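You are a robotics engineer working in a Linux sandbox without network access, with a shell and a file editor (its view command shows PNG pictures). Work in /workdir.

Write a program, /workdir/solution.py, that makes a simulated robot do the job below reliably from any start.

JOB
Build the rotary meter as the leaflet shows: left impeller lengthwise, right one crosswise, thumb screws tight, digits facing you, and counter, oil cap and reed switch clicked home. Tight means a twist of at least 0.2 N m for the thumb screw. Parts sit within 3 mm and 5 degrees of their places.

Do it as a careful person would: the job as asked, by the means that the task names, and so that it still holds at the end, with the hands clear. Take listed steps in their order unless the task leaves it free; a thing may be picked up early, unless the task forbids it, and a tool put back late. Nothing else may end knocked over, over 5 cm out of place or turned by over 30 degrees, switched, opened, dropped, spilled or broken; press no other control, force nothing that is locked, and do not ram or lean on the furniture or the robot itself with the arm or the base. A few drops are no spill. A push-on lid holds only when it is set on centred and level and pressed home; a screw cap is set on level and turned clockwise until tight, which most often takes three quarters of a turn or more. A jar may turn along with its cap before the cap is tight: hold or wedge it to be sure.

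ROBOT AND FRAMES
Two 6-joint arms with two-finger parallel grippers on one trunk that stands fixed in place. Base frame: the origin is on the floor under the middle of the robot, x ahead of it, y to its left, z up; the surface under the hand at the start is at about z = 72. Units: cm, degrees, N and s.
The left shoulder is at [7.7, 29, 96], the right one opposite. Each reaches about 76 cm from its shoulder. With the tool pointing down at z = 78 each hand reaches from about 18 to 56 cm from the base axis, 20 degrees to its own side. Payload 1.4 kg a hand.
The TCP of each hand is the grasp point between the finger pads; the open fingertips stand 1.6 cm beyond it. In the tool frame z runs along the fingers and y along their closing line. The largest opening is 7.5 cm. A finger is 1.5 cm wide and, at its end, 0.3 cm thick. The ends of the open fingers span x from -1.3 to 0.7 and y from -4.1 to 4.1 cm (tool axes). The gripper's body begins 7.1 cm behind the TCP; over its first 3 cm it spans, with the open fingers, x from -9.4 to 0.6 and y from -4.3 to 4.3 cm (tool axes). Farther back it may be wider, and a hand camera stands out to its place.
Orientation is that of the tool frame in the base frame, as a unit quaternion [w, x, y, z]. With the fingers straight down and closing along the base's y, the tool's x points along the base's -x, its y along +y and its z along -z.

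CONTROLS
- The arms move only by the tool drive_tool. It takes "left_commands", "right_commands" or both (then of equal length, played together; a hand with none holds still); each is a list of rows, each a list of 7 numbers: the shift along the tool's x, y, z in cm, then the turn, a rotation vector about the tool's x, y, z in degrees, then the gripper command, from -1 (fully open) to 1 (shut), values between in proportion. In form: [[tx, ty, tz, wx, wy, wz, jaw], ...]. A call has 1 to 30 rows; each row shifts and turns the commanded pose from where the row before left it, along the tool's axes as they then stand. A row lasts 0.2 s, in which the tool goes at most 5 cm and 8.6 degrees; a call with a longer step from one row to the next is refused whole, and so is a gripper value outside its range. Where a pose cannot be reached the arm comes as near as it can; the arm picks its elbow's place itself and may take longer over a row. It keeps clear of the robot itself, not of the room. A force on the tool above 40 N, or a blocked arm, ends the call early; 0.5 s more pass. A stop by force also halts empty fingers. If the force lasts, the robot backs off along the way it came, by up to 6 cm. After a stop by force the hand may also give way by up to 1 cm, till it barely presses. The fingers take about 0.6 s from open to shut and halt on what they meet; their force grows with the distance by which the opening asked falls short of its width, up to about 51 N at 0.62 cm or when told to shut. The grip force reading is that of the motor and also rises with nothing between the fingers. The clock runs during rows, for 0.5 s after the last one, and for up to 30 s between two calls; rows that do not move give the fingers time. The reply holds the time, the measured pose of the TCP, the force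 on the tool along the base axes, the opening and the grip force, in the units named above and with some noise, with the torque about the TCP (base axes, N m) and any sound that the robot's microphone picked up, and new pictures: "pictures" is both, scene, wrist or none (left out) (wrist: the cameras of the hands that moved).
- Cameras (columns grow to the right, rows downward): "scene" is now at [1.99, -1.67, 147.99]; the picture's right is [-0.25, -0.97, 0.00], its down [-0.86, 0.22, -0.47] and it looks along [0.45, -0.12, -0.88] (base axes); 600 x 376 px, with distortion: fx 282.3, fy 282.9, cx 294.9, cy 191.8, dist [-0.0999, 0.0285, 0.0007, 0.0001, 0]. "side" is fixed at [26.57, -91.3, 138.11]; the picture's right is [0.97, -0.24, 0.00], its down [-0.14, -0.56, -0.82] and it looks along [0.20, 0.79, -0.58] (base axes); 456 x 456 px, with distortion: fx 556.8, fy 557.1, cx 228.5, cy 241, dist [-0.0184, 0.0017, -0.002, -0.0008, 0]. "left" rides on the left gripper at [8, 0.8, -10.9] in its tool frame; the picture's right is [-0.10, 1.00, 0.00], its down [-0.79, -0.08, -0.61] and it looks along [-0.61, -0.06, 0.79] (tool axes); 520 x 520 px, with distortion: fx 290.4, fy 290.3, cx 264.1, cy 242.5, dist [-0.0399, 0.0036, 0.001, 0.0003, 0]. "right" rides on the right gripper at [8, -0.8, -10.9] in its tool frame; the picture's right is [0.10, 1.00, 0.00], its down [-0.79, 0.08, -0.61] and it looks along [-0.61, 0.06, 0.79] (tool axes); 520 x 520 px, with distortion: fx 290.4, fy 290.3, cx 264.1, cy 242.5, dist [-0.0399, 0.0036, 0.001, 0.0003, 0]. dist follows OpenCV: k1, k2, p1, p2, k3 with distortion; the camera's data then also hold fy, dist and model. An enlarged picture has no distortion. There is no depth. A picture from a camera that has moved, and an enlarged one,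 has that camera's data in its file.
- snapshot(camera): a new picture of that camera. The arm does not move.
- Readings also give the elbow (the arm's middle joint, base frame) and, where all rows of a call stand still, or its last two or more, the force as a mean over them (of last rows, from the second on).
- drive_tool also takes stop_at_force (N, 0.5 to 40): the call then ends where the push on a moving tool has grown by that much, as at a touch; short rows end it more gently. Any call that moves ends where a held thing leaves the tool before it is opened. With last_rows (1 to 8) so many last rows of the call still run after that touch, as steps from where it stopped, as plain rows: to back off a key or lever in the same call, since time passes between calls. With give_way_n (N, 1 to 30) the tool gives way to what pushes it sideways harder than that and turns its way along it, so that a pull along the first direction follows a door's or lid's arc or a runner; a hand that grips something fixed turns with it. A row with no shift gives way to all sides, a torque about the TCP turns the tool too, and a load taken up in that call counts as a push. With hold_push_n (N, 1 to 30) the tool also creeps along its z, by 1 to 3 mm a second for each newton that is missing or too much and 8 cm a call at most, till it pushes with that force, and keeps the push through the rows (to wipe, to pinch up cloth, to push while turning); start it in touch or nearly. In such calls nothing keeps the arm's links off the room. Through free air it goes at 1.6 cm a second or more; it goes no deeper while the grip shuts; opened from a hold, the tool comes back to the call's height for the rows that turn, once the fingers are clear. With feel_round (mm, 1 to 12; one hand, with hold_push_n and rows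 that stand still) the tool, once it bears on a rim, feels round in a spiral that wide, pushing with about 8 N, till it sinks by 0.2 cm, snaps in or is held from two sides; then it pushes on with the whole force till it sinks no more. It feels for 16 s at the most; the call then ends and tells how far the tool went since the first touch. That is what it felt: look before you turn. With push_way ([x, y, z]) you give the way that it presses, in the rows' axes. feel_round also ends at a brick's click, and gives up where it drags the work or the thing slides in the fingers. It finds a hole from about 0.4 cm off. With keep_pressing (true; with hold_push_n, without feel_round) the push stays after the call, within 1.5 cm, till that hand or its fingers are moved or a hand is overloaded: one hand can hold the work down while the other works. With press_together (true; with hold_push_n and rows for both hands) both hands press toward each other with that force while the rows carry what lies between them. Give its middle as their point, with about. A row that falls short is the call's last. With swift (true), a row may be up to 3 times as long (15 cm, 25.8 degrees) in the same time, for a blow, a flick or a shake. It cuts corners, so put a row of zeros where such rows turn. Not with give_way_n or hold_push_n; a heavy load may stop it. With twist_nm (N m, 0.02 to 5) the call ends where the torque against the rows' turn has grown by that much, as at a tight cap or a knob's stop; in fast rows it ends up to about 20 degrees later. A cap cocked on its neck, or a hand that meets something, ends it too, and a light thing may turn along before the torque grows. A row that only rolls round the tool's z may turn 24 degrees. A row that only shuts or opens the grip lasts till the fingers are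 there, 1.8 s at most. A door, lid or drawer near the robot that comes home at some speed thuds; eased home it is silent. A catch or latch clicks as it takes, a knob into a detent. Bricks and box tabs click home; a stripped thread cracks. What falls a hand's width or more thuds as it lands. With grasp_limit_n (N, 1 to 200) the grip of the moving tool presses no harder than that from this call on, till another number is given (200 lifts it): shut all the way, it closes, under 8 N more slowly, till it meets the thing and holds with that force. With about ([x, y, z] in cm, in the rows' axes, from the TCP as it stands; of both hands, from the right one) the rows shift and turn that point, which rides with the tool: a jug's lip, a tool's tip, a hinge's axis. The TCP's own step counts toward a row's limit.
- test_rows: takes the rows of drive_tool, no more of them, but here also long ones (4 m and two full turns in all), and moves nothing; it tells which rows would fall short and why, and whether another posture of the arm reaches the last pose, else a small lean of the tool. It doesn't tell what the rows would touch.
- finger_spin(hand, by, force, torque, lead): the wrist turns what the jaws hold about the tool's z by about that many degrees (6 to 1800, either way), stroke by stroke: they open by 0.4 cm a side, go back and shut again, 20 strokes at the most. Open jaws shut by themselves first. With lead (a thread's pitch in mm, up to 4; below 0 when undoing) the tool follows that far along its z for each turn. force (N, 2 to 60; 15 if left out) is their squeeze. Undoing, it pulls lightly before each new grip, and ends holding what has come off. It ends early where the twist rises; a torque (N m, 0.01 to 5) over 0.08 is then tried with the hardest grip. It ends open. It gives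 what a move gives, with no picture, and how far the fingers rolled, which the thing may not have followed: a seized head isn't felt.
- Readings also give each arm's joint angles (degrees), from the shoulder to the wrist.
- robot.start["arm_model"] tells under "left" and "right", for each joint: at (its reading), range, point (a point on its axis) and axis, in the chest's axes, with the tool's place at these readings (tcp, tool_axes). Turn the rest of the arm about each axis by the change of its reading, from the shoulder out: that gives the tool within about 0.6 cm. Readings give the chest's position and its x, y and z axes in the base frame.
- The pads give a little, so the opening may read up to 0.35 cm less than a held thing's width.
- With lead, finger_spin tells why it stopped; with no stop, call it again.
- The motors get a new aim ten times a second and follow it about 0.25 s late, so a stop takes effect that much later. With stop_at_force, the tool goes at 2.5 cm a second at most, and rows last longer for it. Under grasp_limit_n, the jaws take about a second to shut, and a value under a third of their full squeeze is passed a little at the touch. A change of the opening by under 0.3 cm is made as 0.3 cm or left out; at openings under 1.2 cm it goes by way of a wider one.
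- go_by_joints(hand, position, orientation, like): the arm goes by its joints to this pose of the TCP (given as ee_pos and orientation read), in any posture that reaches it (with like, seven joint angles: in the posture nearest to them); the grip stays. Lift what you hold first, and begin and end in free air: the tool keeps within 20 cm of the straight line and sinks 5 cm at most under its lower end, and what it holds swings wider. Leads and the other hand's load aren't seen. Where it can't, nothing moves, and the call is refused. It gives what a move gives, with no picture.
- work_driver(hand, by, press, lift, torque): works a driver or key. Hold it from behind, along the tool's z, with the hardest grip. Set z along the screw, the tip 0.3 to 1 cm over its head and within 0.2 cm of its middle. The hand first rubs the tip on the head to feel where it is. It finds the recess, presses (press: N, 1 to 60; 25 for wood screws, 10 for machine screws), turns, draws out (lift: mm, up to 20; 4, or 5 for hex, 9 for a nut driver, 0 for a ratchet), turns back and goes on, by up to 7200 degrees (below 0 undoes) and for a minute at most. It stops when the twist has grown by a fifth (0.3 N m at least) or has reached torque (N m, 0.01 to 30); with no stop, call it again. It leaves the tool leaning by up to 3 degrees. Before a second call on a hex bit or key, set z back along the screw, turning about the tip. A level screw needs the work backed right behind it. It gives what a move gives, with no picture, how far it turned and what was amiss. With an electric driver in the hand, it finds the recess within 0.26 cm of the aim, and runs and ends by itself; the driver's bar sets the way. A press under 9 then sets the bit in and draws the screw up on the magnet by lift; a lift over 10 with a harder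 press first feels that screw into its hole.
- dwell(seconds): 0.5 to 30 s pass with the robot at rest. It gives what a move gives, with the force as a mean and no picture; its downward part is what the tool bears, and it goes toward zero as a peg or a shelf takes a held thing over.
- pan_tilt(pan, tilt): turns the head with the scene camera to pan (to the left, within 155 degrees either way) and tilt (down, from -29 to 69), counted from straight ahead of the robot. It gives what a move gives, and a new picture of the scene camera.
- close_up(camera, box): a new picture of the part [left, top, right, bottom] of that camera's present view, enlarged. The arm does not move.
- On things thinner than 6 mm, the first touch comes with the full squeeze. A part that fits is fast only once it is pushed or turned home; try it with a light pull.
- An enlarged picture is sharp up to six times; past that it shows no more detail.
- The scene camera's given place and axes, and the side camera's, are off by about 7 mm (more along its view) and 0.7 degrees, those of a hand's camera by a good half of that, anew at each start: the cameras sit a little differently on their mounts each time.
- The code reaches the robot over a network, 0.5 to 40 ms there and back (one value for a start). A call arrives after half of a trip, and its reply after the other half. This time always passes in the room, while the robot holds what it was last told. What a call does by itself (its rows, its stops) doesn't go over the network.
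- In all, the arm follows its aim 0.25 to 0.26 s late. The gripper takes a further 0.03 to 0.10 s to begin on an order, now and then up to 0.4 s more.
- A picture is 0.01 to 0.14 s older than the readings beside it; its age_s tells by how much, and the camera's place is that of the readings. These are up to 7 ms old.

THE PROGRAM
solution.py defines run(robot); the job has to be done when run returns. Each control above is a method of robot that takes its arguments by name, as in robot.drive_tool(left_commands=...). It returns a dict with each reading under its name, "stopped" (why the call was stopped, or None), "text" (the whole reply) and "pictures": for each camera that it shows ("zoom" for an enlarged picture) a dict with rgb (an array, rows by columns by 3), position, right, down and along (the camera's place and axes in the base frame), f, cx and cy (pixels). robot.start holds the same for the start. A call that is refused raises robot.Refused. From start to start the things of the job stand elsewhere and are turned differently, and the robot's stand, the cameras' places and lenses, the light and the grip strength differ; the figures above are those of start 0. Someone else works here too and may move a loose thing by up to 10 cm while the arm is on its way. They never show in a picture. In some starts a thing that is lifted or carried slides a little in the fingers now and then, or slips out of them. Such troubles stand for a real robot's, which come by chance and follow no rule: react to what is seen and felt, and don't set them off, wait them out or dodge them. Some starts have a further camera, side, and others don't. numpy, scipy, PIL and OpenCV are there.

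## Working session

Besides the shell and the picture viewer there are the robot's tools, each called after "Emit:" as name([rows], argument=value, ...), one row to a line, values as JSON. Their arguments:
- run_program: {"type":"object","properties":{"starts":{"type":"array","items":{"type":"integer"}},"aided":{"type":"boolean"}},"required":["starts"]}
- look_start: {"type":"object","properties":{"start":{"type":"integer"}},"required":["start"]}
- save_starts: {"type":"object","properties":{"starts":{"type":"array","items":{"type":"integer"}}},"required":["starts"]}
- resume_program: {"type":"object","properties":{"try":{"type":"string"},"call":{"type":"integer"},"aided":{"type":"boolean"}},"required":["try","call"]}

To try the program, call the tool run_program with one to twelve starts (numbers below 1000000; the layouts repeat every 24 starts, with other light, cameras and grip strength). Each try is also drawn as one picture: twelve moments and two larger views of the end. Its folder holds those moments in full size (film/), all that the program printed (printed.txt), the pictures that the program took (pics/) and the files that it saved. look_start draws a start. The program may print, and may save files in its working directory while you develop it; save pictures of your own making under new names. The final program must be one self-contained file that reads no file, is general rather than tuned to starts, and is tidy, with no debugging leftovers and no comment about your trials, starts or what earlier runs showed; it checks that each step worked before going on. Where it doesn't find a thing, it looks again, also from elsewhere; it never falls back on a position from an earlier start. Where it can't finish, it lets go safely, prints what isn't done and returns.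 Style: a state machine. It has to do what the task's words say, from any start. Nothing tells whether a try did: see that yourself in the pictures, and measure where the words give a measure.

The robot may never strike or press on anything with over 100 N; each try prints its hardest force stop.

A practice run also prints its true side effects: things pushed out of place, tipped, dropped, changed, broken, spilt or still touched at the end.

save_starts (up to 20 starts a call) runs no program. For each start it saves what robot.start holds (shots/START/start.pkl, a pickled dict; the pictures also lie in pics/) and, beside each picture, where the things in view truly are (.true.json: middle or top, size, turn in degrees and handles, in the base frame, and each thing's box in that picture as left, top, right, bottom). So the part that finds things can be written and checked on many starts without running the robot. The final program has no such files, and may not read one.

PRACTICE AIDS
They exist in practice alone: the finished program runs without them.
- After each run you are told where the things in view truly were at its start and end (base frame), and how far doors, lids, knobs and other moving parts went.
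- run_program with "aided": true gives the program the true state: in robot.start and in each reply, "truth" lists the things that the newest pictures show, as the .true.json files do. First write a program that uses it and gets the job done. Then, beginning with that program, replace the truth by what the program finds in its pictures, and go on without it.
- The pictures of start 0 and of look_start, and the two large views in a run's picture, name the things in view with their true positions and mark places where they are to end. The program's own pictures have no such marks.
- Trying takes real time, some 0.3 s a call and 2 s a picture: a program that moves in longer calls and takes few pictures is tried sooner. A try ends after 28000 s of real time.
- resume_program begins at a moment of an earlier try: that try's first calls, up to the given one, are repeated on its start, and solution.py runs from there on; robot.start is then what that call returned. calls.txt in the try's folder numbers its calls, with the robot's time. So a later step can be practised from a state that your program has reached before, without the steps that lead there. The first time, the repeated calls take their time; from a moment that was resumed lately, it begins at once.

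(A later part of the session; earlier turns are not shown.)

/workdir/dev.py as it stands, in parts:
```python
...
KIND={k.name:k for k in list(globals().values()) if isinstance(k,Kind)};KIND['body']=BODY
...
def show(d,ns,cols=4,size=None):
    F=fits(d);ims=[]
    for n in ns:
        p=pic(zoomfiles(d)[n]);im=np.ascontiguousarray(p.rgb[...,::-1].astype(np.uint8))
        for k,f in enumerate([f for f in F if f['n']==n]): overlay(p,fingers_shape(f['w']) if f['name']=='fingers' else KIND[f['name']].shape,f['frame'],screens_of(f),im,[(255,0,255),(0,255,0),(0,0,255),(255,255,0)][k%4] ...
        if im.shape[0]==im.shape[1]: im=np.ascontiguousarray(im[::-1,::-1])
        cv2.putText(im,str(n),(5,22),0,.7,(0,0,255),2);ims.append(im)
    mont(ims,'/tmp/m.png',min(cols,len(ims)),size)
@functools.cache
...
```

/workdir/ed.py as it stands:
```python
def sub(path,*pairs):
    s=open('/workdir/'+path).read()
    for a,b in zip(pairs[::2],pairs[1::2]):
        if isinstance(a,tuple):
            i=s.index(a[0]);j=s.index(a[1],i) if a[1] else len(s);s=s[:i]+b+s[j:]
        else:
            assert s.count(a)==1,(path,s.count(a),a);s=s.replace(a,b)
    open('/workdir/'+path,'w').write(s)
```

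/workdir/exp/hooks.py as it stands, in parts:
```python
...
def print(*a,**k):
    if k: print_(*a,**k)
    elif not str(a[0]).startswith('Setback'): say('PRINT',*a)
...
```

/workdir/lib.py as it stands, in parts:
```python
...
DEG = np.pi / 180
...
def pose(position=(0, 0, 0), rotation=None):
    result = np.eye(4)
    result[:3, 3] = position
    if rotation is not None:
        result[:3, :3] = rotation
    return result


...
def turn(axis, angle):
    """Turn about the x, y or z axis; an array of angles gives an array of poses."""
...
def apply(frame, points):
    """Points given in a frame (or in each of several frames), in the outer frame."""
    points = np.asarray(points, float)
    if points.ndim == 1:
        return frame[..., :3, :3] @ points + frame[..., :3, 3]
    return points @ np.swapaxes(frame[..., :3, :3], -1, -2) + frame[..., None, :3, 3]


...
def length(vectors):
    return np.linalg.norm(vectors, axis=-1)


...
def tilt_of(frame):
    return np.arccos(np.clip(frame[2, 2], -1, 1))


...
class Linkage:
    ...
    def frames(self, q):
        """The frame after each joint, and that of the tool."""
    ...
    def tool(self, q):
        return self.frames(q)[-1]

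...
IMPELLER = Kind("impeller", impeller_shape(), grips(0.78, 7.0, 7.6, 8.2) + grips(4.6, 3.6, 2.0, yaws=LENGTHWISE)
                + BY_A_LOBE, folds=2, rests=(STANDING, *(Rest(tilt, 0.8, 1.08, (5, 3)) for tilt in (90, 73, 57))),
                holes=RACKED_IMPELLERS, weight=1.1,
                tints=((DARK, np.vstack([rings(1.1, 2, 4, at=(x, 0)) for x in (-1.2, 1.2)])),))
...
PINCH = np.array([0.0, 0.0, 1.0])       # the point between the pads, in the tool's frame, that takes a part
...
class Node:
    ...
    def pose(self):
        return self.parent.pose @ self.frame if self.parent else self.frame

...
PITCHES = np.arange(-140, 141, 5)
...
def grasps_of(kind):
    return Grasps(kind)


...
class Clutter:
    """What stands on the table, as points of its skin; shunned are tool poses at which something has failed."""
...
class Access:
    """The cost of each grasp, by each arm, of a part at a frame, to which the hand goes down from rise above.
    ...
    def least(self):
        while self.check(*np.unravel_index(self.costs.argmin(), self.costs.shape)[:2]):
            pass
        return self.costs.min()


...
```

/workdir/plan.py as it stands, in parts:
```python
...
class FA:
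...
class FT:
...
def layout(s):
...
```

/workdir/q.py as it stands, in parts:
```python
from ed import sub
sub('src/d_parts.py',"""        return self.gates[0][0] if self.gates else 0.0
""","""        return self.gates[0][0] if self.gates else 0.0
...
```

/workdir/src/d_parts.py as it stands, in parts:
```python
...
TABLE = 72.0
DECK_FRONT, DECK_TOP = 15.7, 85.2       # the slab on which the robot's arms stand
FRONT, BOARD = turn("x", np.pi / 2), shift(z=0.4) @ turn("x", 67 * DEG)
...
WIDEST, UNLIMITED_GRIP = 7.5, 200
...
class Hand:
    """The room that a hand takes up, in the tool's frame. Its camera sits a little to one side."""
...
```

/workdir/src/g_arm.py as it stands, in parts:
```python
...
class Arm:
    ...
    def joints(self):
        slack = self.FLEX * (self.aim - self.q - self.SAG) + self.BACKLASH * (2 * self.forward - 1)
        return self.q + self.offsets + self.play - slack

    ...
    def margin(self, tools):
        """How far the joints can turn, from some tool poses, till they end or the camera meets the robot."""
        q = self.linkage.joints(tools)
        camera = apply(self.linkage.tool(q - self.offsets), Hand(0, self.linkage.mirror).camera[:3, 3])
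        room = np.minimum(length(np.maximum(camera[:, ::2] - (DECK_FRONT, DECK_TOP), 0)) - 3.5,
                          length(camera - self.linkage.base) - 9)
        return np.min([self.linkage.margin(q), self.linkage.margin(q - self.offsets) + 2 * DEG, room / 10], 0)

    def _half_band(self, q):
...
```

```bash
cd /workdir && cat plan.py psum.py tr.py; cat exp/hooks.py exp/ck.py exp/fast.py exp/r1.py
```

```text
from dev import *
import os
class FA:
    def __init__(s,st,h): s.linkage=Linkage(st,h);s.side=h;s.offsets=np.zeros(6)
    margin=Arm.margin
class FT:
    def __init__(s,k,T): s.kind=k;s.shape=k.shape;s.pose=T;s.built=False
def layout(s):
    fn=f'/workdir/lay/lay{s}.pkl'
    if s>11:
        d=glob.glob(f'runs/01[56]_start{s}')[0];return (*pickle.load(open(glob.glob(d+'/lay*.pkl')[0],'rb')),load(d)[0][3])
    if not os.path.exists(fn):
        p=surveyed(s);known=[(BODY,np.eye(4)),(RACK,np.eye(4)),(NEIGHBOURS,np.eye(4))]
        known.append((LEAFLET,Search(p,p.T,FIGURE).finds(Patch((12,20,0),(16,10),(STANDING,),range(-10,11,10)))[0].frame))
        for t in p.truth:
            if t['name'] not in KIND: continue
            k=KIND[t['name']];c=apply(inverse(p.B),t['centre'])
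            if t['tilt']<10: f=inverse(p.B)@pose([*t['centre'][:2],t['foot_top_z'][0]])@turn('z',t['yaw']*DEG)
            else: f=Search(p,p.T,k).finds(Patch((*c[:2],0),(1,1),k.rests),lambda f:abs(tilt_of(f.frame)/DEG-t['tilt'])<10)[0].frame
            known.append((k,f))
        pickle.dump((p.B,[(k.name,f) for k,f in known],load(p.dir)[0][3]),open(fn,'wb'));surveyed.cache_clear()
    return pickle.load(open(fn,'rb'))
def check(s,B,known,st):
    arms=[FA(st,h) for h in('left','right')];T=[FT(KIND[n],B@f) for n,f in known];out=[];t0=time.time()
    for pl in LEAFLET_STEPS:
        if pl.thread:
            t=min([t for t in T if t.kind is SCREW],key=lambda t:length((t.pose-B@pl.frame)[:3,3]))
            p,sw=plan_strokes(arms,Clutter(np.vstack([apply(o.pose,o.shape.skin) for o in T if o is not t])),B,t,pl)
            out.append('T %s%.1f p%d sw%d'%(p.arm.side[0].upper(),p.cost,180-tilt_of(p.part.pose@p.grasp)/DEG,sw/DEG+.5));continue
        for i in range(3):
            P=[Planner(arms,Clutter(np.vstack([apply(o.pose,o.shape.skin) for o in T if o is not t])),B,t).plan(pl) for t in T if t.kind is pl.kind and not t.built]
            if not P: out.append('NONE '+pl.kind.name);break
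            p=min(P,key=lambda p:p.cost)
            tool=B@p.place.frame@p.spin@p.grasp
            out.append('%s %s%.1f p%d/%d%s'%(pl.kind.name.split()[-1][:3],p.arm.side[0].upper(),p.cost,180-tilt_of(p.part.pose@p.grasp)/DEG,180-tilt_of(tool)/DEG,'' if p.place is pl else ' ->'+p.place.name))
            p.part.pose=B@p.place.frame
            if p.place is pl: p.part.built=True;break
    print(s,'%.0fs'%(time.time()-t0),'|'.join(out),flush=True)
if __name__=='__main__':
    for s in map(int,sys.argv[1:]): check(s,*layout(s))
import sys,re
for l in [*open('/tmp/pa.txt'),*open('/tmp/pb.txt')]:
    a=l.split(' ',2);print(a[0],a[1],'|'.join(x.strip() for x in a[2].split('|') if float(re.search(r' [LR](\S+)',x)[1])>2.5))
import json,glob
def truth(s):
    out={}
    for f in sorted(glob.glob(f'shots/{s}/pics/*.true.json')):
        d=json.load(open(f))
        for t in d['things']:
            out[(t['name'],tuple(t['centre']))]=t
        for k in d:
            if k not in('time_s','things'): print(k,d[k])
    return [out[k] for k in sorted(out)]
if __name__=='__main__':
    for s in range(24):
        print(s,' | '.join(f"{t['name'][:4]+t['name'].split()[-1][:1]} {t['centre'][0]:.0f},{t['centre'][1]:.0f},{t['yaw']:.0f}"+(f" T{t['tilt']}" if t['tilt']>4 else '')+('' if t['foot_top_z'][0]==72 else f" z{t['foot_top_z'][0]-72:.1f}") for t in truth(s)))
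import pickle,time,traceback
OUT=open('out.txt','w',buffering=1);FITS=open('fits.pkl','wb')
np.set_printoptions(precision=2,suppress=True,linewidth=220)
class G_: robot=None;scene=None;B=None;truth={}
def say(*a): print(re.sub(' +',' ',' '.join(map(str,a))).replace('[ ','['),file=OUT)
U_=np.array([1,1,1,DEG,DEG,DEG])
def wrapm(cls,name):
    def deco(f):
        old=getattr(cls,name);setattr(cls,name,lambda self,*a,**k:f(old,self,*a,**k))
    return deco
@wrapm(Scene,'__init__')
def _(old,s,robot): G_.scene=s;old(s,robot)
@wrapm(Scene,'_fit')
def _(old,s,cam,pic,t,prior):
    f=old(s,cam,pic,t,prior);G_.fits.append(f);return f
@wrapm(Scene,'match')
def _(old,s,cam,pic,t,slack=None):
    G_.fits=[];P=t.pose;C=cam.pose;view=inverse(C)
    scr=[(o.kind.name,view@o.pose,o.parent.width if o.kind.name=='fingers' else 0) for o in s.things(t,s.leaflet,s.neighbours)+[a.fingers for a in s.arms if a.fingers is not t] if length(o.middle-t.middle)<20]
    ok=old(s,cam,pic,t,slack);F=G_.fits;f=F[-1] if F[-1].match>s.LEAST_MATCH and F[-1].merit>F[0].merit+.06 else F[0]
    say('\t#%d %s %s m%.2f n%d s%.1f'%(G_.robot.n,cam.name[0],t.kind.name.split()[-1],f.match,f.count,f.surprise),gap_between(P,C@f.frame)/U_,'WIDE(%.2f)'%F[0].match if f is not F[0] else '','' if ok else 'REJ')
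    pickle.dump(dict(n=G_.robot.n,cam=cam.name,name=t.kind.name,exp=f.expected,frame=f.frame,prior=np.linalg.inv(f.stiffness),match=f.match,scr=scr,w=t.parent.width if isinstance(t.parent,Arm) else None),FITS);FITS.flush()
    return ok
def truth_of(t):
    s=G_.scene;c=[x for x in G_.robot.last.get('truth',[]) if x['name']==t.kind.name]
    mine=apply(inverse(s.meter.pose),t.middle)
    if not c or G_.B is None: return 'belief %s'%mine
    x=min(c,key=lambda x:length(apply(inverse(G_.B),x['centre'])-mine))
    return 'TRUE %s foot %.1f yaw %d tilt %d belief %s yaw %.0f tilt %.0f'%(apply(inverse(G_.B),x['centre']).round(1),x['foot_top_z'][0]-72,wrap(x['yaw']-yaw_of(G_.B)/DEG,360),x['tilt'],mine,yaw_of(inverse(s.meter.pose)@t.pose)/DEG,tilt_of(t.pose)/DEG)
@wrapm(Scene,'_take_in')
def _(old,s,cam,kind,find):
    m=s.missing(kind);old(s,cam,kind,find)
    if m and m[0].found: say('FOUND',kind.name,'%.1f'%find.score,truth_of(m[0]))
@wrapm(Scene,'survey')
def _(old,s):
    old(s);say('MISSING',[p.kind.name for p in s.parts if not p.found],'leaflet',s.leaflet.found)
    pickle.dump((s.meter.pose,[(t.kind.name,inverse(s.meter.pose)@t.pose) for t in s.things()]),open('lay%d.pkl'%G_.robot.n,'wb'))
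def begin(robot):
    G_.robot=robot=Log(robot);robot.last=robot.start
    try: G_.B=body_from_truth(robot.start['truth'])
    except Exception: pass
    return robot
def stamp(a=None):
    r=G_.robot.last;return '#%d t%.0f'%(G_.robot.n,G_.t)
G_.t=0
@wrapm(Arm,'note')
def _(old,a,reply):
    old(a,reply);G_.t=reply['t'];extra=[l for l in reply['text'].split('\n') if not l.startswith(('left_','right_','left joints','right joints','t:','chest','head p'))]
    if extra: say('\tTEXT',stamp(),extra)
@wrapm(Arm,'press')
def _(old,a,force,point,shake=0.):
    p=apply(a.pose,point);old(a,force,point,shake);say('\tpress',force,shake,stamp(),apply(a.pose,point)-p,'F',a.reading('ft_force'))
@wrapm(Descent,'trim')
def _(old,d,level,tol,tries):
    e=d._miss(d.dipped(level),level);n=G_.robot.n;r=old(d,level,tol,tries)
    say('\ttrim %.1f'%level,'x%d'%(G_.robot.n-n),e[:2],d._miss(d.dipped(level),level)/U_,'h%.2f'%d.height);return r
@wrapm(Descent,'square')
def _(old,d,h,level,deg):
    n=G_.robot.n;old(d,h,level,deg)
    if G_.robot.n>n: say('\tsquare x%d'%(G_.robot.n-n),d._miss(d.plumb(level))[3:]/DEG)
@wrapm(Handling,'__init__')
def _(old,t,scene,p):
    old(t,scene,p);k=p.arm.linkage
    say('PLAN',p.part.kind.name,'->',p.place.name,p.arm.side,'c%.1f w%.2f'%(p.cost,p.width),'pinch',apply(p.grasp,PINCH),'rel%.0f'%(np.arctan2(-p.grasp[2,0],-p.grasp[2,2])/DEG),(k.joints(p.part.pose@p.grasp)/DEG).round(),(k.joints(t.seat@p.grasp)/DEG).round())
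@wrapm(Job,'_set_back')
def _(old,j,reason,state,w=1): say('SETBACK',stamp(),reason);return old(j,reason,state,w)
@wrapm(Tightening,'_turn')
def _(old,t,h):
    r=old(t,h);say('\tstroke',stamp(),'%.0f h%.2f'%(t.sweep/DEG,h),r,t.arm.width,t.arm.reading('grasp_force'),t.arm.reading('ft_force'),truth_of(t.part).split('bel')[0]);return r
def hook_state(name):
    @wrapm(Job,name)
    def _(old,j):
        c=time.process_time();say(name.upper(),stamp());r=old(j);t=j.work
        if name in('lift',): say('\tin hand',step_of(t.part.frame@t.plan.grasp)/U_,'w',t.arm.width,truth_of(t.part))
        if name in('insert','press','check'): say('\t=',t.place.name,gap_between(t.seat,t.part.pose)/U_,truth_of(t.part))
        if time.process_time()-c>8: say('\tcpu %.0f'%(time.process_time()-c))
        return r
for st_ in State:
    if st_ is not State.DONE: hook_state(st_.name.lower())
print_=print
def print(*a,**k):
    if k: print_(*a,**k)
    elif not str(a[0]).startswith('Setback'): say('PRINT',*a)
def run(robot):
    robot=begin(robot)
    try: Job(robot).run();say('END',stamp(),'cpu %.0f'%time.process_time())
    except Exception: say(traceback.format_exc())
import os
def _ids(robot):
    d={'robot':robot}
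    for k,v in globals().items():
        if isinstance(v,(Kind,Rest)) or (isinstance(v,type) and v.__module__==Kind.__module__): d[k]=v
        if isinstance(v,Kind): d[k+'.shape']=v.shape
    for p in LEAFLET_STEPS: d['step '+p.name]=p
    return d
def ck_save(job,state,path):
    back={id(v):k for k,v in _ids(job.robot).items()}
    class P(pickle.Pickler):
        def persistent_id(s,o): return back.get(id(o)) or ('fingers' if isinstance(o,Shape) else None)
    with open(path,'wb') as f: P(f).dump((job,state,G_.B))
def ck_load(robot,path):
    d=_ids(robot);d['fingers']=fingers_shape(4.)
    class U(pickle.Unpickler):
        def persistent_load(s,k): return d[k]
    job,state,G_.B=U(open(path,'rb')).load();G_.scene=job.scene
    for a in job.scene.arms: a.fingers.shape=fingers_shape(a.width);a.reply={k:v for k,v in a.reply.items() if k!='pictures'}
    return job,state
def ck_state(name):
    @wrapm(Job,name)
    def _(old,j):
        os.makedirs('ck',exist_ok=True);ck_save(j,name,'ck/%d_%s.pkl'%(G_.robot.n,name));return old(j)
for st_ in ('choose','insert','tighten','grasp'): ck_state(st_)
Job.MOST_SETBACKS=4.5
@wrapm(Job,'__init__')
def _(old,j,robot):
    old(j,robot);keep=int(robot.start['left_ee_pos'][0]*100+.5)%4==0
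    j.steps=[p for p in j.steps if not p.thread or (keep and 'right' in p.name)]
def run(robot):
    robot=begin(robot)
    try:
        j,st=ck_load(robot,'/workdir/rep/017_0/ck/415_insert.pkl');s=j.scene
        rng=np.random.default_rng(0)
        for i in range(90):
            a=s.arms[i%2];k=a.linkage
            y=rng.uniform(-45,22)*k.mirror;z=rng.choice([73,75,78,82,88,96]);p=np.array([40,y,z]);az=np.arctan2(y-k.base[1],28-k.base[0])/DEG
            T=pose(p)@turn('z',az*DEG)@turn('y',-rng.uniform(-10,30)*DEG)@turn('z',(rng.uniform(-50,50)-.7*az)*DEG)@DOWN
            P=[k.tool(a.aim),*k.tool(np.linspace(a.aim,k.joints(shift(z=98-z)@T),4)[1:])]+[shift(-1.*n)@T for n in range(27)]
            rows=[[*map(float,step_of(inverse(u)@v)/U_),a.jaw] for u,v in zip(P,P[1:])]
            try: r=robot.test_rows(**{a.side+'_commands':rows});pickle.dump((a.side,P[1:],r['text']),open('tests.pkl','ab'))
            except robot.Refused as e: say('REF',e)
        t=j.transfer;t.part.loosen(doubt(.5,3));j.MOST_SETBACKS=2
        j.run(State[st.upper()]);say('END',stamp())
    except Exception: say(traceback.format_exc())
```

```bash
cd /workdir
python3 - <<'E'
from ed import sub
sub('src/g_arm.py',('        """How far the joints can turn, from some tool poses, till they end or the camera','room / 10], 0)\n'),
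'''        """How far the joints can turn, from some tool poses, till they end or the hand meets the robot."""
        q, hand = self.linkage.joints(tools), Hand(WIDEST, self.linkage.mirror)
        read = self.linkage.tool(q - self.offsets)
        deck = length(np.maximum(apply(read, np.vstack([hand.tips, hand.corners]))[..., ::2] - DECK_EDGE, 0))
        room = np.minimum(deck.min(1) - 2, length(apply(read, hand.camera[:3, 3]) - self.linkage.base) - 10)
        return np.min([self.linkage.margin(q), self.linkage.margin(q - self.offsets) + 2 * DEG, room / 10], 0)
''')
sub('src/d_parts.py','DECK_FRONT, DECK_TOP = 15.7, 85.2       # the slab','DECK_EDGE = DECK_FRONT, DECK_TOP = 15.7, 85.2       # of the slab')
E
sed -n '/def margin/,/_half_band/p' src/g_arm.py; python3 build.py; for r in 25 27 34 32; do echo == $r; grep -E "SETBACK|^PLAN" runs/023_start$r/out.txt | tail -8 | cut -c1-200; ls runs/023_start$r/ck | sort -n | tail -3; done
```

```text
    def margin(self, tools):
        """How far the joints can turn, from some tool poses, till they end or the hand meets the robot."""
        q, hand = self.linkage.joints(tools), Hand(WIDEST, self.linkage.mirror)
        read = self.linkage.tool(q - self.offsets)
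        deck = length(np.maximum(apply(read, np.vstack([hand.tips, hand.corners]))[..., ::2] - DECK_EDGE, 0))
        room = np.minimum(deck.min(1) - 2, length(apply(read, hand.camera[:3, 3]) - self.linkage.base) - 10)
        return np.min([self.linkage.margin(q), self.linkage.margin(q - self.offsets) + 2 * DEG, room / 10], 0)
room / 10], 0)

    def _half_band(self, q):
== 25
SETBACK #57 t141 the fingers do not get down to the impeller
PLAN impeller -> mat right c9.0 w0.78 pinch [0. 0. 8.2] rel-90 [15. 70. 55. 35. 3. -100.] [48. 32. 130. -2. -6. -73.]
SETBACK #82 t187 the impeller has to be taken anew
PLAN impeller -> left impeller right c2.6 w0.78 pinch [0. 0. 7.] rel60 [20. 49. 107. 30. 29. 79.] [19. 31. 135. -44. -17. 10.]
PLAN impeller -> right impeller left cinf w0.78 pinch [0. 0. 7.] rel-140 [-26. 103. 43. -57. 5. 90.] [-45. 134. 24. -189. -26. 37.]
SETBACK #122 t246 no hand gets at the impeller
PLAN impeller -> right impeller left cinf w0.78 pinch [0. 0. 7.] rel-140 [-26. 103. 45. -57. 6. 91.] [-45. 134. 24. -189. -26. 37.]
SETBACK #137 t289 no hand gets at the impeller
100_insert.pkl
122_choose.pkl
135_choose.pkl
== 27
PLAN impeller -> left impeller left c2.1 w0.78 pinch [0. 0. 7.] rel55 [-22. 56. 78. -7. 14. -11.] [-43. 65. 60. 1. 11. -8.]
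PLAN impeller -> right impeller left cinf w0.78 pinch [0. 0. 7.] rel-140 [-21. 111. 24. 132. -71. -92.] [-39. 134. 24. -191. -24. 32.]
SETBACK #72 t142 no hand gets at the impeller
PLAN impeller -> right impeller left cinf w0.78 pinch [0. 0. 7.] rel-140 [-21. 111. 24. 133. -71. -92.] [-39. 134. 24. -191. -24. 32.]
SETBACK #88 t186 no hand gets at the impeller
51_insert.pkl
72_choose.pkl
86_choose.pkl
== 34
PLAN thumb screw -> left thumb screw left c0.4 w2.40 pinch [0. 0. 7.65] rel25 [-18. 38. 93. 34. -15. 49.] [-42. 47. 66. 42. 1. -2.]
PLAN thumb screw -> right thumb screw right c0.4 w2.40 pinch [0. 0. 7.65] rel25 [42. 56. 62. 37. -10. 29.] [20. 24. 105. 26. 0. -0.]
PLAN counter -> counter right c1.1 w4.00 pinch [0. 0. 2.] rel5 [-18. 22. 141. 18. -4. 103.] [31. 48. 64. 66. 4. -59.]
PLAN oil cap -> oil cap right c1.7 w1.80 pinch [0. 0. 1.3] rel30 [19. 22. 145. 12. -30. 88.] [17. 34. 90. 41. 27. -60.]
PLAN reed switch -> reed switch left cinf w1.46 pinch [0. 0. 2.4] rel-140 [-36. 90. 81. -81. 10. 90.] [-49. 122. 24. -178. 25. -34.]
SETBACK #620 t1034 no hand gets at the reed switch
PLAN reed switch -> reed switch left cinf w1.46 pinch [0. 0. 2.4] rel-140 [-36. 90. 81. -81. 10. 90.] [-49. 122. 24. -177. 25. -34.]
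SETBACK #632 t1056 no hand gets at the reed switch
604_insert.pkl
618_choose.pkl
630_choose.pkl
== 32
PLAN impeller -> left impeller right c1.2 w0.78 pinch [0. 0. 7.] rel40 [21. 63. 57. 20. 0. 0.] [27. 40. 96. 20. -33. 51.]
PLAN impeller -> right impeller right c2.5 w0.78 pinch [0. 0. 7.] rel55 [38. 67. 55. 3. -11. 8.] [1. 52. 79. 47. 56. -87.]
PLAN dowel pin -> left dowel pin right c0.9 w0.80 pinch [0. 0. 2.7] rel25 [40. 61. 64. 32. 8. -19.] [23. 49. 76. 31. -9. 22.]
PLAN dowel pin -> right dowel pin right c1.1 w0.80 pinch [0. 0. 2.7] rel30 [45. 64. 58. 27. -2. 4.] [10. 40. 94. 17. 10. -17.]
PLAN head plate -> mat right c11.2 w1.10 pinch [0. 0. 1.6] rel25 [-9. 68. 54. 35. -10. 23.] [38. 41. 106. 29. 25. -81.]
SETBACK #165 t251 the right arm was stopped: stopped in row 5 (right hand): the held thing left the tool; the commanded pose is now the measured one
PLAN head plate -> head plate left cinf w5.90 pinch [0. 0. 0.8] rel-140 [-56. 151. 24. -193. 36. -61.] [-49. 136. 24. -192. 24. -34.]
SETBACK #179 t256 no hand gets at the head plate
155_choose.pkl
158_grasp.pkl
179_choose.pklTraceback (most recent call last):
  File "/workdir/build.py", line 7, in <module>
    compile(s,'solution.py','exec')
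    ~~~~~~~^^^^^^^^^^^^^^^^^^^^^^^^
  File "solution.py", line 1226
    room / 10], 0)
             ^
SyntaxError: unmatched ']'
```

```bash
cd /workdir && python3 - <<'E'
from ed import sub
sub('src/g_arm.py','room / 10], 0)\nroom / 10], 0)\n','room / 10], 0)\n')
E
python3 build.py; cat ed.py; sed -n '/^CHOOSE #155/,$p' runs/023_start32/out.txt | cut -c1-200; cat > top.py <<'E'
from dev import *
from plan import layout
import cv2
def top(s,S=7):
    B,known,st=layout(s);im=np.full((62*S,110*S,3),255,np.uint8)
    px=lambda p:np.stack([(55-p[...,1])*S,(76-p[...,0])*S],-1).astype(int)
    for n,f in known:
        P=apply(B@f,KIND[n].shape.skin)
        for p,z in zip(px(P),P[:,2]): cv2.circle(im,tuple(map(int,p)),1,(0,int(min(255,(z-72)*25)),200 if n in('rack','leaflet','neighbours') else 0),-1)
    for y in(30,-30):
        for r in(50,60,70): cv2.circle(im,tuple(map(int,px(np.array([6,y])))),r*S,(255,0,0),1)
    cv2.putText(im,str(s),(5,25),0,.8,(0,0,255),2);return im
if __name__=='__main__':
    I=[top(int(s)) for s in sys.argv[1:]];I+=[I[0]*0]*(len(I)%2)
    cv2.imwrite('/tmp/m.png',np.vstack([np.hstack(I[i:i+2]) for i in range(0,len(I),2)]))
E
./py top.py 1 3 8 10
```

```text
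def sub(path,*pairs):
    s=open('/workdir/'+path).read()
    for a,b in zip(pairs[::2],pairs[1::2]):
        if isinstance(a,tuple):
            i=s.index(a[0]);j=s.index(a[1],i) if a[1] else len(s);s=s[:i]+b+s[j:]
        else:
            assert s.count(a)==1,(path,s.count(a),a);s=s.replace(a,b)
    open('/workdir/'+path,'w').write(s)
CHOOSE #155 t233
PLAN head plate -> mat right c11.2 w1.10 pinch [0. 0. 1.6] rel25 [-9. 68. 54. 35. -10. 23.] [38. 41. 106. 29. 25. -81.]
APPROACH #155 t233
	#158 r plate m0.84 n397 s1.5 [0.17 -0.13 0.12 -0.66 0.05 0.15] 
GRASP #158 t239
	#160 r plate m0.83 n371 s0.5 [-0.01 0. 0.02 -0.03 0.06 -0.13] 
	trim 0.0 x0 [-0.07 0.03] [-0.07 0.03 0.03 -0.1 0.46 -0.03] h0.45
LIFT #164 t249
	TEXT #165 t251 ['stopped in row 5 (right hand): the held thing left the tool; the commanded pose is now the measured one']
SETBACK #165 t251 the right arm was stopped: stopped in row 5 (right hand): the held thing left the tool; the commanded pose is now the measured one
RECOVER #165 t251
SURVEY #165 t251
	#179 s body m0.84 n722 s0.6 [-0. 0. -0. -0.01 -0.1 -0.04] 
FOUND gear cover 11.5 TRUE [23.8 -6.2 2.4] foot 0.0 yaw 156 tilt 0 belief [23.81 -6.14 2.4 ] yaw 156 tilt 1
FOUND head plate 9.5 TRUE [24.9 9.2 0.7] foot 0.0 yaw -34 tilt 0 belief [24.85 9.12 0.76] yaw -33 tilt 1
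FOUND counter 9.9 TRUE [16.7 -16.8 1.8] foot 0.0 yaw -108 tilt 0 belief [16.69 -16.79 1.83] yaw -108 tilt 1
FOUND timing gear 7.7 TRUE [12.8 6.9 0.7] foot 0.0 yaw -128 tilt 0 belief [12.83 6.88 0.7 ] yaw 8 tilt 1
FOUND timing gear 7.7 TRUE [-4.6 -10.8 0.7] foot 0.0 yaw -71 tilt 0 belief [-4.62 -10.77 0.71] yaw -2 tilt 1
FOUND ball bearing 6.3 TRUE [-20.5 -17.8 0.6] foot 0.0 yaw -154 tilt 0 belief [-20.52 -17.79 0.56] yaw -0 tilt 1
FOUND ball bearing 6.2 TRUE [-9.5 -10.4 0.6] foot 0.0 yaw -3 tilt 0 belief [-9.55 -10.41 0.56] yaw 0 tilt 1
FOUND magnet coupling 8.8 TRUE [1.8 -15.4 0.6] foot 0.0 yaw 148 tilt 0 belief [1.77 -15.35 0.6 ] yaw -0 tilt 1
FOUND oil cap 6.6 TRUE [11.9 -7. 0.9] foot 0.0 yaw -96 tilt 0 belief [11.92 -6.93 0.82] yaw 2 tilt 1
FOUND reed switch 4.4 TRUE [-9. -2.3 0.8] foot -0.3 yaw 101 tilt 93 belief [-8.99 -2.24 0.75] yaw -74 tilt 93
FOUND thumb screw 6.8 TRUE [-25.3 1.6 4.6] foot 0.3 yaw 0 tilt 3 belief [-25.36 1.78 4.53] yaw 1 tilt 4
FOUND thumb screw 2.1 TRUE [-12.6 3.4 1.8] foot 0.0 yaw 125 tilt 99 belief [0.32 -2.87 7.81] yaw -13 tilt 101
MISSING [] leaflet True
	cpu 56
CALIBRATE #179 t256
CHOOSE #179 t256
PLAN head plate -> head plate left cinf w5.90 pinch [0. 0. 0.8] rel-140 [-56. 151. 24. -193. 36. -61.] [-49. 136. 24. -192. 24. -34.]
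SETBACK #179 t256 no hand gets at the head plate
GIVE_UP #179 t256
FINISH #179 t256
PRINT Not done: head plate, left ball bearing, right ball bearing, left timing gear, right timing gear, magnet coupling, gear cover, left thumb screw, right thumb screw, counter, oil cap, reed switch
END #179 t256 cpu 165
```

View /tmp/m.png

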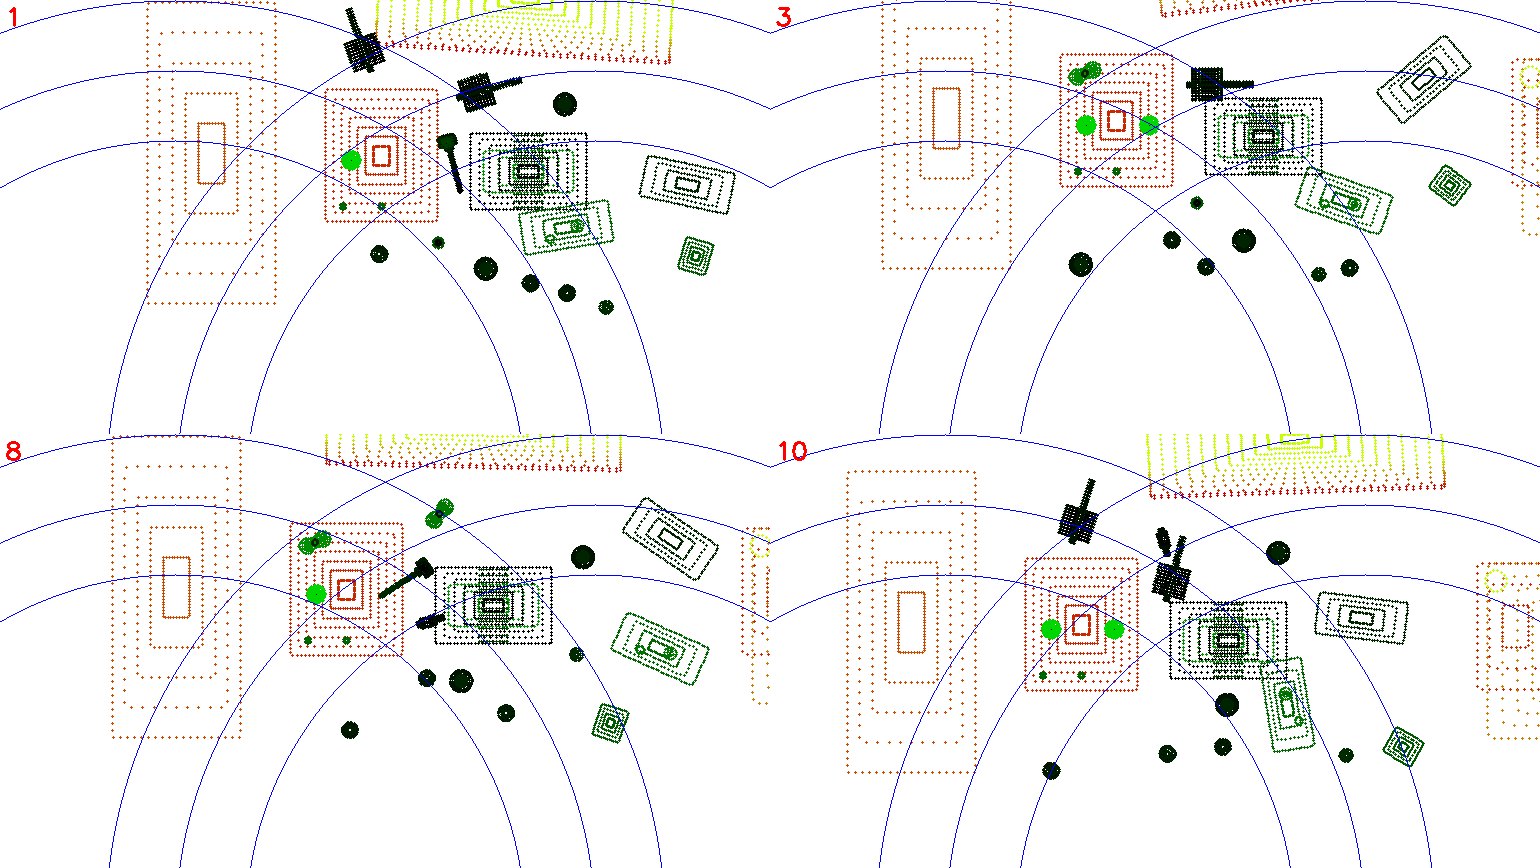

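```bash
cd /workdir && cat > sk.py <<'E'
from plan import *
import copy
def case(s,name,pick):
    B,known,st=layout(s);arms=[FA(st,h) for h in('left','right')];T=[FT(KIND[n],B@f) for n,f in known]
    t=max([t for t in T if t.kind.name==name],key=pick)
    cl=Clutter(np.vstack([apply(o.pose,o.shape.skin) for o in T if o is not t and not (name!='impeller' and o.kind is IMPELLER)]))
    g=grasps_of(t.kind);f0=g.frames.copy();print('==',s,name)
    for ax,angs in(('x',(0,-20,-10,10,20)),('z',(-30,-15,15,30))):
        for a in angs:
            g.frames=f0@pose(PINCH)@turn(ax,a*DEG)@pose(-PINCH);t0=time.time()
            A=Access(arms,cl,t.kind,t.pose,2.5);c=A.least();i=np.unravel_index(A.costs.argmin(),A.costs.shape)
            tool=A.tools[i[1:]]
            print(ax,a,'%.1f'%c,'LR'[i[0]],'w',g.widths[i[1]],apply(f0[i[1:]],PINCH).round(1),'rel',PITCHES[i[1]%len(PITCHES)],'pitch,lean',(-np.arcsin(tool[2,:2])/DEG).round(),(arms[i[0]].linkage.joints(tool)/DEG).round(),'%.1fs'%(time.time()-t0))
    g.frames=f0
far=lambda t:t.pose[0,3]+5*tilt_of(t.pose)
case(1,'impeller',far);case(3,'impeller',far);case(8,'head plate',far);case(10,'reed switch',far);case(10,'impeller',far);case(18,'head plate',far)
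E
./py sk.py
```

```text
== 1 impeller
x 0 13.7 L w 0.78 [0.  0.  7.6] rel 125 pitch,lean [22. 50.] [-15.  90.  32.   1. -10. -58.] 0.0s
x -20 10.1 L w 4.07 [ 1.7 -0.   2.8] rel -140 pitch,lean [ 40. -15.] [-21.  82.  34.  22. -13.  37.] 0.0s
x -10 11.9 L w 0.78 [0.  0.  8.2] rel 130 pitch,lean [19. 51.] [-16.  89.  34.  -1.  -5. -65.] 0.0s
x 10 96.3 L w 0.78 [0.  0.  7.6] rel 130 pitch,lean [34. 37.] [-18.  90.  28.   7.  -2. -46.] 0.0s
x 20 inf L w 0.78 [0. 0. 7.] rel -140 pitch,lean [ -0. -70.] [-26.  87.  56. -32.   6.  88.] 0.0s
z -30 12.4 L w 0.78 [0.  0.  8.2] rel 135 pitch,lean [16. 47.] [-20.  90.  28.  11.  10. -77.] 0.0s
z -15 10.2 L w 0.78 [0.  0.  8.2] rel 135 pitch,lean [21. 49.] [-18.  87.  39.  -2.   5. -68.] 0.0s
z 15 inf L w 0.78 [0. 0. 7.] rel -140 pitch,lean [-15. -75.] [-26. 107.  38. -54.   6. 105.] 0.0s
z 30 inf L w 0.78 [0. 0. 7.] rel -140 pitch,lean [-30. -60.] [-25. 111.  32. -52.   5. 120.] 0.0s
== 3 impeller
x 0 7.1 R w 4.07 [1.7 0.  2.8] rel 35 pitch,lean [36. -1.] [ 23.  82.  31.  33. -13.  19.] 0.4s
x -20 inf L w 0.78 [0. 0. 7.] rel -140 pitch,lean [ -1. -72.] [ -22.  126.   24. -194.  -64.  -46.] 0.4s
x -10 inf L w 0.78 [0. 0. 7.] rel -140 pitch,lean [ -1. -81.] [ -21.  119.   24. -208.  -69.  -66.] 0.4s
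x 10 inf L w 0.78 [0. 0. 7.] rel -140 pitch,lean [ -1. -78.] [ -21.  103.   24.  111.  -68. -120.] 0.4s
x 20 inf L w 0.78 [0. 0. 7.] rel -140 pitch,lean [ -1. -68.] [ -22.   97.   24.   97.  -62. -138.] 0.4s
z -30 inf L w 0.78 [0. 0. 7.] rel -140 pitch,lean [ 29. -60.] [ -21.  108.   24.  134.  -71. -124.] 0.4s
z -15 inf L w 0.78 [0. 0. 7.] rel -140 pitch,lean [ 14. -75.] [ -21.  109.   24.  132.  -71. -109.] 0.4s
z 15 inf L w 0.78 [0. 0. 7.] rel -140 pitch,lean [-16. -74.] [-21. 112.  24. 130. -71. -79.] 0.4s
z 30 inf L w 0.78 [0. 0. 7.] rel -140 pitch,lean [-31. -59.] [-21. 113.  24. 128. -71. -64.] 0.2s
== 8 head plate
x 0 3.3 R w 1.1 [0.  0.  1.6] rel 25 pitch,lean [25. -0.] [-10.  66.  57.  34. -10.  22.] 0.0s
x -20 3.9 R w 1.1 [0.  0.  1.6] rel 20 pitch,lean [ 20. -19.] [-17.  66.  60.  29.  13.  17.] 0.0s
x -10 3.4 R w 1.1 [0.  0.  1.6] rel 25 pitch,lean [25. -9.] [-13.  63.  65.  25.   1.  19.] 0.0s
x 10 3.6 R w 1.1 [0.  0.  1.6] rel 30 pitch,lean [30.  9.] [ -6.  67.  56.  34. -23.  26.] 0.0s
x 20 4.0 R w 1.1 [0.  0.  1.6] rel 40 pitch,lean [40. 15.] [ -2.  67.  61.  27. -38.  31.] 0.0s
z -30 3.7 R w 1.1 [0.  0.  1.6] rel 30 pitch,lean [26. 14.] [ -7.  64.  65.  25. -13.  -6.] 0.0s
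z -15 3.5 R w 1.1 [0.  0.  1.6] rel 30 pitch,lean [29.  7.] [ -8.  63.  65.  24. -13.   8.] 0.0s
z 15 3.3 R w 1.1 [0.  0.  1.6] rel 25 pitch,lean [24. -6.] [-11.  65.  60.  32. -10.  36.] 0.0s
z 30 3.5 R w 1.1 [0.  0.  1.6] rel 25 pitch,lean [ 21. -12.] [-12.  63.  65.  29.  -9.  50.] 0.0s
== 10 reed switch
x 0 6.4 L w 1.46 [0.  0.  2.4] rel 120 pitch,lean [29. 20.] [-29.  73.  50.  21.   7. -46.] 0.1s
x -20 7.1 L w 1.46 [0.  0.  2.4] rel 120 pitch,lean [23. 22.] [-28.  76.  44.  28.   7. -55.] 0.1s
x -10 8.0 L w 1.46 [0.  0.  2.4] rel 120 pitch,lean [26. 21.] [-29.  74.  48.  24.   8. -51.] 0.1s
x 10 5.1 L w 1.46 [0.  0.  2.4] rel 125 pitch,lean [35. 18.] [-30.  70.  59.  12.  10. -40.] 0.1s
x 20 2.7 L w 1.46 [0.  0.  2.4] rel 135 pitch,lean [45.  4.] [-33.  71.  58.  10.  20. -27.] 0.1s
z -30 7.4 L w 1.46 [0.  0.  2.8] rel -105 pitch,lean [ -3. -25.] [-33.  77.  43.  35.  -2. 101.] 0.2s
z -15 11.8 L w 1.46 [0.  0.  2.4] rel 110 pitch,lean [13. 25.] [-26.  84.  27.  41.  -1. -58.] 0.2s
z 15 3.5 L w 1.46 [0.  0.  2.4] rel 130 pitch,lean [43. 10.] [-32.  70.  61.   8.  16. -32.] 0.1s
z 30 2.9 R w 1.46 [0.  0.  2.4] rel 130 pitch,lean [44. -1.] [ 33.  72.  54.  17. -28.  33.] 0.1s
== 10 impeller
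x 0 2.5 L w 0.78 [0.  0.  7.6] rel 135 pitch,lean [45.  0.] [-18.  73.  55.   8.  -0.  -0.] 0.0s
x -20 3.2 L w 0.78 [0.  0.  7.6] rel 135 pitch,lean [44. -4.] [-22.  76.  47.  15.  15. -10.] 0.1s
x -10 2.3 L w 0.78 [0.  0.  7.6] rel 135 pitch,lean [44.  3.] [-19.  73.  53.   9.   3.  -8.] 0.0s
x 10 2.3 L w 0.78 [0.  0.  7.6] rel 135 pitch,lean [44. -2.] [-18.  73.  53.   9.  -3.   7.] 0.0s
x 20 3.5 L w 0.78 [0.  0.  8.2] rel 135 pitch,lean [42. -5.] [-18.  78.  43.  18.  -6.  14.] 0.1s
z -30 3.2 L w 0.78 [0.  0.  7.6] rel 130 pitch,lean [44.  1.] [-22.  77.  44.  18.  17. -20.] 0.0s
z -15 3.0 L w 0.78 [0.  0.  7.6] rel 130 pitch,lean [41.  0.] [-20.  78.  42.  20.   9. -10.] 0.0s
z 15 2.9 L w 0.78 [0.  0.  7.6] rel 135 pitch,lean [ 43. -10.] [-19.  73.  55.   7.   1.  14.] 0.0s
z 30 2.9 L w 0.78 [0.  0.  7.6] rel 135 pitch,lean [ 38. -20.] [-21.  72.  57.   6.   2.  28.] 0.0s
== 18 head plate
x 0 3.3 R w 1.1 [0.  0.  1.6] rel 25 pitch,lean [25. -0.] [-15.  66.  58.  33.   9. -20.] 0.0s
x -20 5.0 R w 1.1 [0.  0.  1.6] rel 35 pitch,lean [ 35. -16.] [-22.  70.  54.  35.  34. -29.] 0.0s
x -10 3.5 R w 5.9 [0.  0.  1.2] rel 45 pitch,lean [45. -7.] [ -5.  63.  71.  21. -40.  64.] 0.0s
x 10 3.4 R w 1.1 [0.  0.  1.6] rel 25 pitch,lean [25.  9.] [-12.  63.  65.  25.  -2. -17.] 0.0s
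x 20 3.9 R w 1.1 [0.  0.  1.6] rel 20 pitch,lean [20. 19.] [ -8.  66.  59.  30. -14. -15.] 0.0s
z -30 3.5 R w 1.1 [0.  0.  1.6] rel 25 pitch,lean [21. 12.] [-13.  63.  65.  29.   8. -48.] 0.0s
z -15 3.3 R w 1.1 [0.  0.  1.6] rel 25 pitch,lean [24.  6.] [-14.  65.  61.  31.   9. -34.] 0.0s
z 15 3.4 R w 1.1 [0.  0.  1.6] rel 30 pitch,lean [29. -7.] [-17.  63.  67.  23.  12.  -6.] 0.0s
z 30 3.6 R w 1.1 [0.  0.  1.6] rel 25 pitch,lean [ 21. -12.] [-17.  68.  55.  34.  10.   7.] 0.0s
```

```bash
cd /workdir && (./py plan.py 0 1 2 3 4 5 6 7 8 9 10 11 > /tmp/pa.txt & ./py plan.py 12 13 14 15 16 17 18 19 20 21 22 23 > /tmp/pb.txt; wait); python3 psum.py
```

```text
0 30s bea L4.4 p35/35|scr L13.2 p14/28 ->mat|T R2.9 p15 sw120|T R2.8 p10 sw120
1 30s imp R8.4 p21/20 ->mat|imp L29.1 p57/58 ->mat|imp R2.9 p30/59|scr R11.0 p27/18 ->mat|T R2.9 p15 sw120|T R2.8 p15 sw120
2 28s imp R5.9 p35/54|cov R5.5 p25/25 ->mat|scr L3.7 p30/65|T R3.0 p19 sw120|T R2.8 p15 sw120
3 17s imp R14.8 p36/35 ->mat|imp R3.0 p45/45|pla R7.9 p40/40 ->mat|pla R2.6 p15/15|cov R5.5 p10/10 ->mat|T R3.3 p35 sw120|T R3.0 p25 sw120|cou R4.6 p19/19
4 21s pla R10.3 p19/19|scr R10.6 p21/18 ->mat|T R2.9 p15 sw120|T R2.8 p15 sw120
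5 19s T R3.0 p19 sw120|T R2.8 p15 sw120
6 26s bea R3.6 p19/19|scr L10.0 p33/12 ->mat|T R2.8 p15 sw120|T R2.8 p10 sw120|cap R2.8 p25/25
7 15s cou L2.8 p45/45|T R2.9 p15 sw120|T R2.8 p10 sw120
8 34s pla R8.1 p30/30|scr R9.0 p14/23 ->mat|T R2.9 p19 sw120|T R2.9 p15 sw120|swi R6.8 p23/70
9 20s imp L7.3 p22/65 ->rack|pla L4.2 p40/40|T L2.8 p10 sw120|T L2.8 p15 sw120|swi L3.5 p50/50
10 60s imp L7.5 p30/30 ->mat|imp L9.0 p45/45 ->mat|T R2.9 p15 sw120|T R2.8 p10 sw120|swi L14.8 p35/30 ->mat|swi L3.5 p15/75
11 22s bea L10.2 p0/0 ->mat|T R2.8 p15 sw120|T R2.8 p10 sw120|swi R6.3 p50/50
12 53s pla R6.5 p4/4 ->mat|scr L5.3 p10/27 ->mat|scr L9.0 p19/18 ->mat|T L2.9 p15 sw120|T R2.9 p15 sw120
13 17s scr L5.5 p19/2 ->mat|T R2.8 p14 sw120|T R2.8 p9 sw120
14 35s imp R12.2 p50/50 ->mat|imp L5.6 p19/69|bea R2.9 p30/30|scr L9.3 p19/17 ->mat|T R2.8 p15 sw120|T R2.8 p10 sw120
15 44s pla R6.1 p4/4 ->mat|bea R2.6 p0/0|cov R4.2 p0/0 ->mat|scr L4.3 p32/69|scr L9.6 p11/23 ->mat|T R2.9 p15 sw120|T R2.8 p10 sw120|swi L4.3 p40/49
16 22s scr R7.7 p11/12 ->mat|T R2.8 p14 sw120|T R2.8 p9 sw120
17 28s imp L7.7 p24/25 ->mat|T R2.8 p14 sw120|T R2.8 p9 sw120
18 19s pla R9.8 p44/45 ->mat|bea R3.3 p29/29|bea R5.0 p45/45|T R2.8 p15 sw120|T R2.8 p10 sw120Traceback (most recent call last):
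  File "/workdir/psum.py", line 3, in <module>
    a=l.split(' ',2);print(a[0],a[1],'|'.join(x.strip() for x in a[2].split('|') if float(re.search(r' [LR](\S+)',x)[1])>2.5))
                                     ~~~~~~~~^^^^^^^^^^^^^^^^^^^^^^^^^^^^^^^^^^^^^^^^^^^^^^^^^^^^^^^^^^^^^^^^^^^^^^^^^^^^^^^^
  File "/workdir/psum.py", line 3, in <genexpr>
    a=l.split(' ',2);print(a[0],a[1],'|'.join(x.strip() for x in a[2].split('|') if float(re.search(r' [LR](\S+)',x)[1])>2.5))
                                                                                          ~~~~~~~~~~~~~~~~~~~~~~~~~~^^^
TypeError: 'NoneType' object is not subscriptable
```

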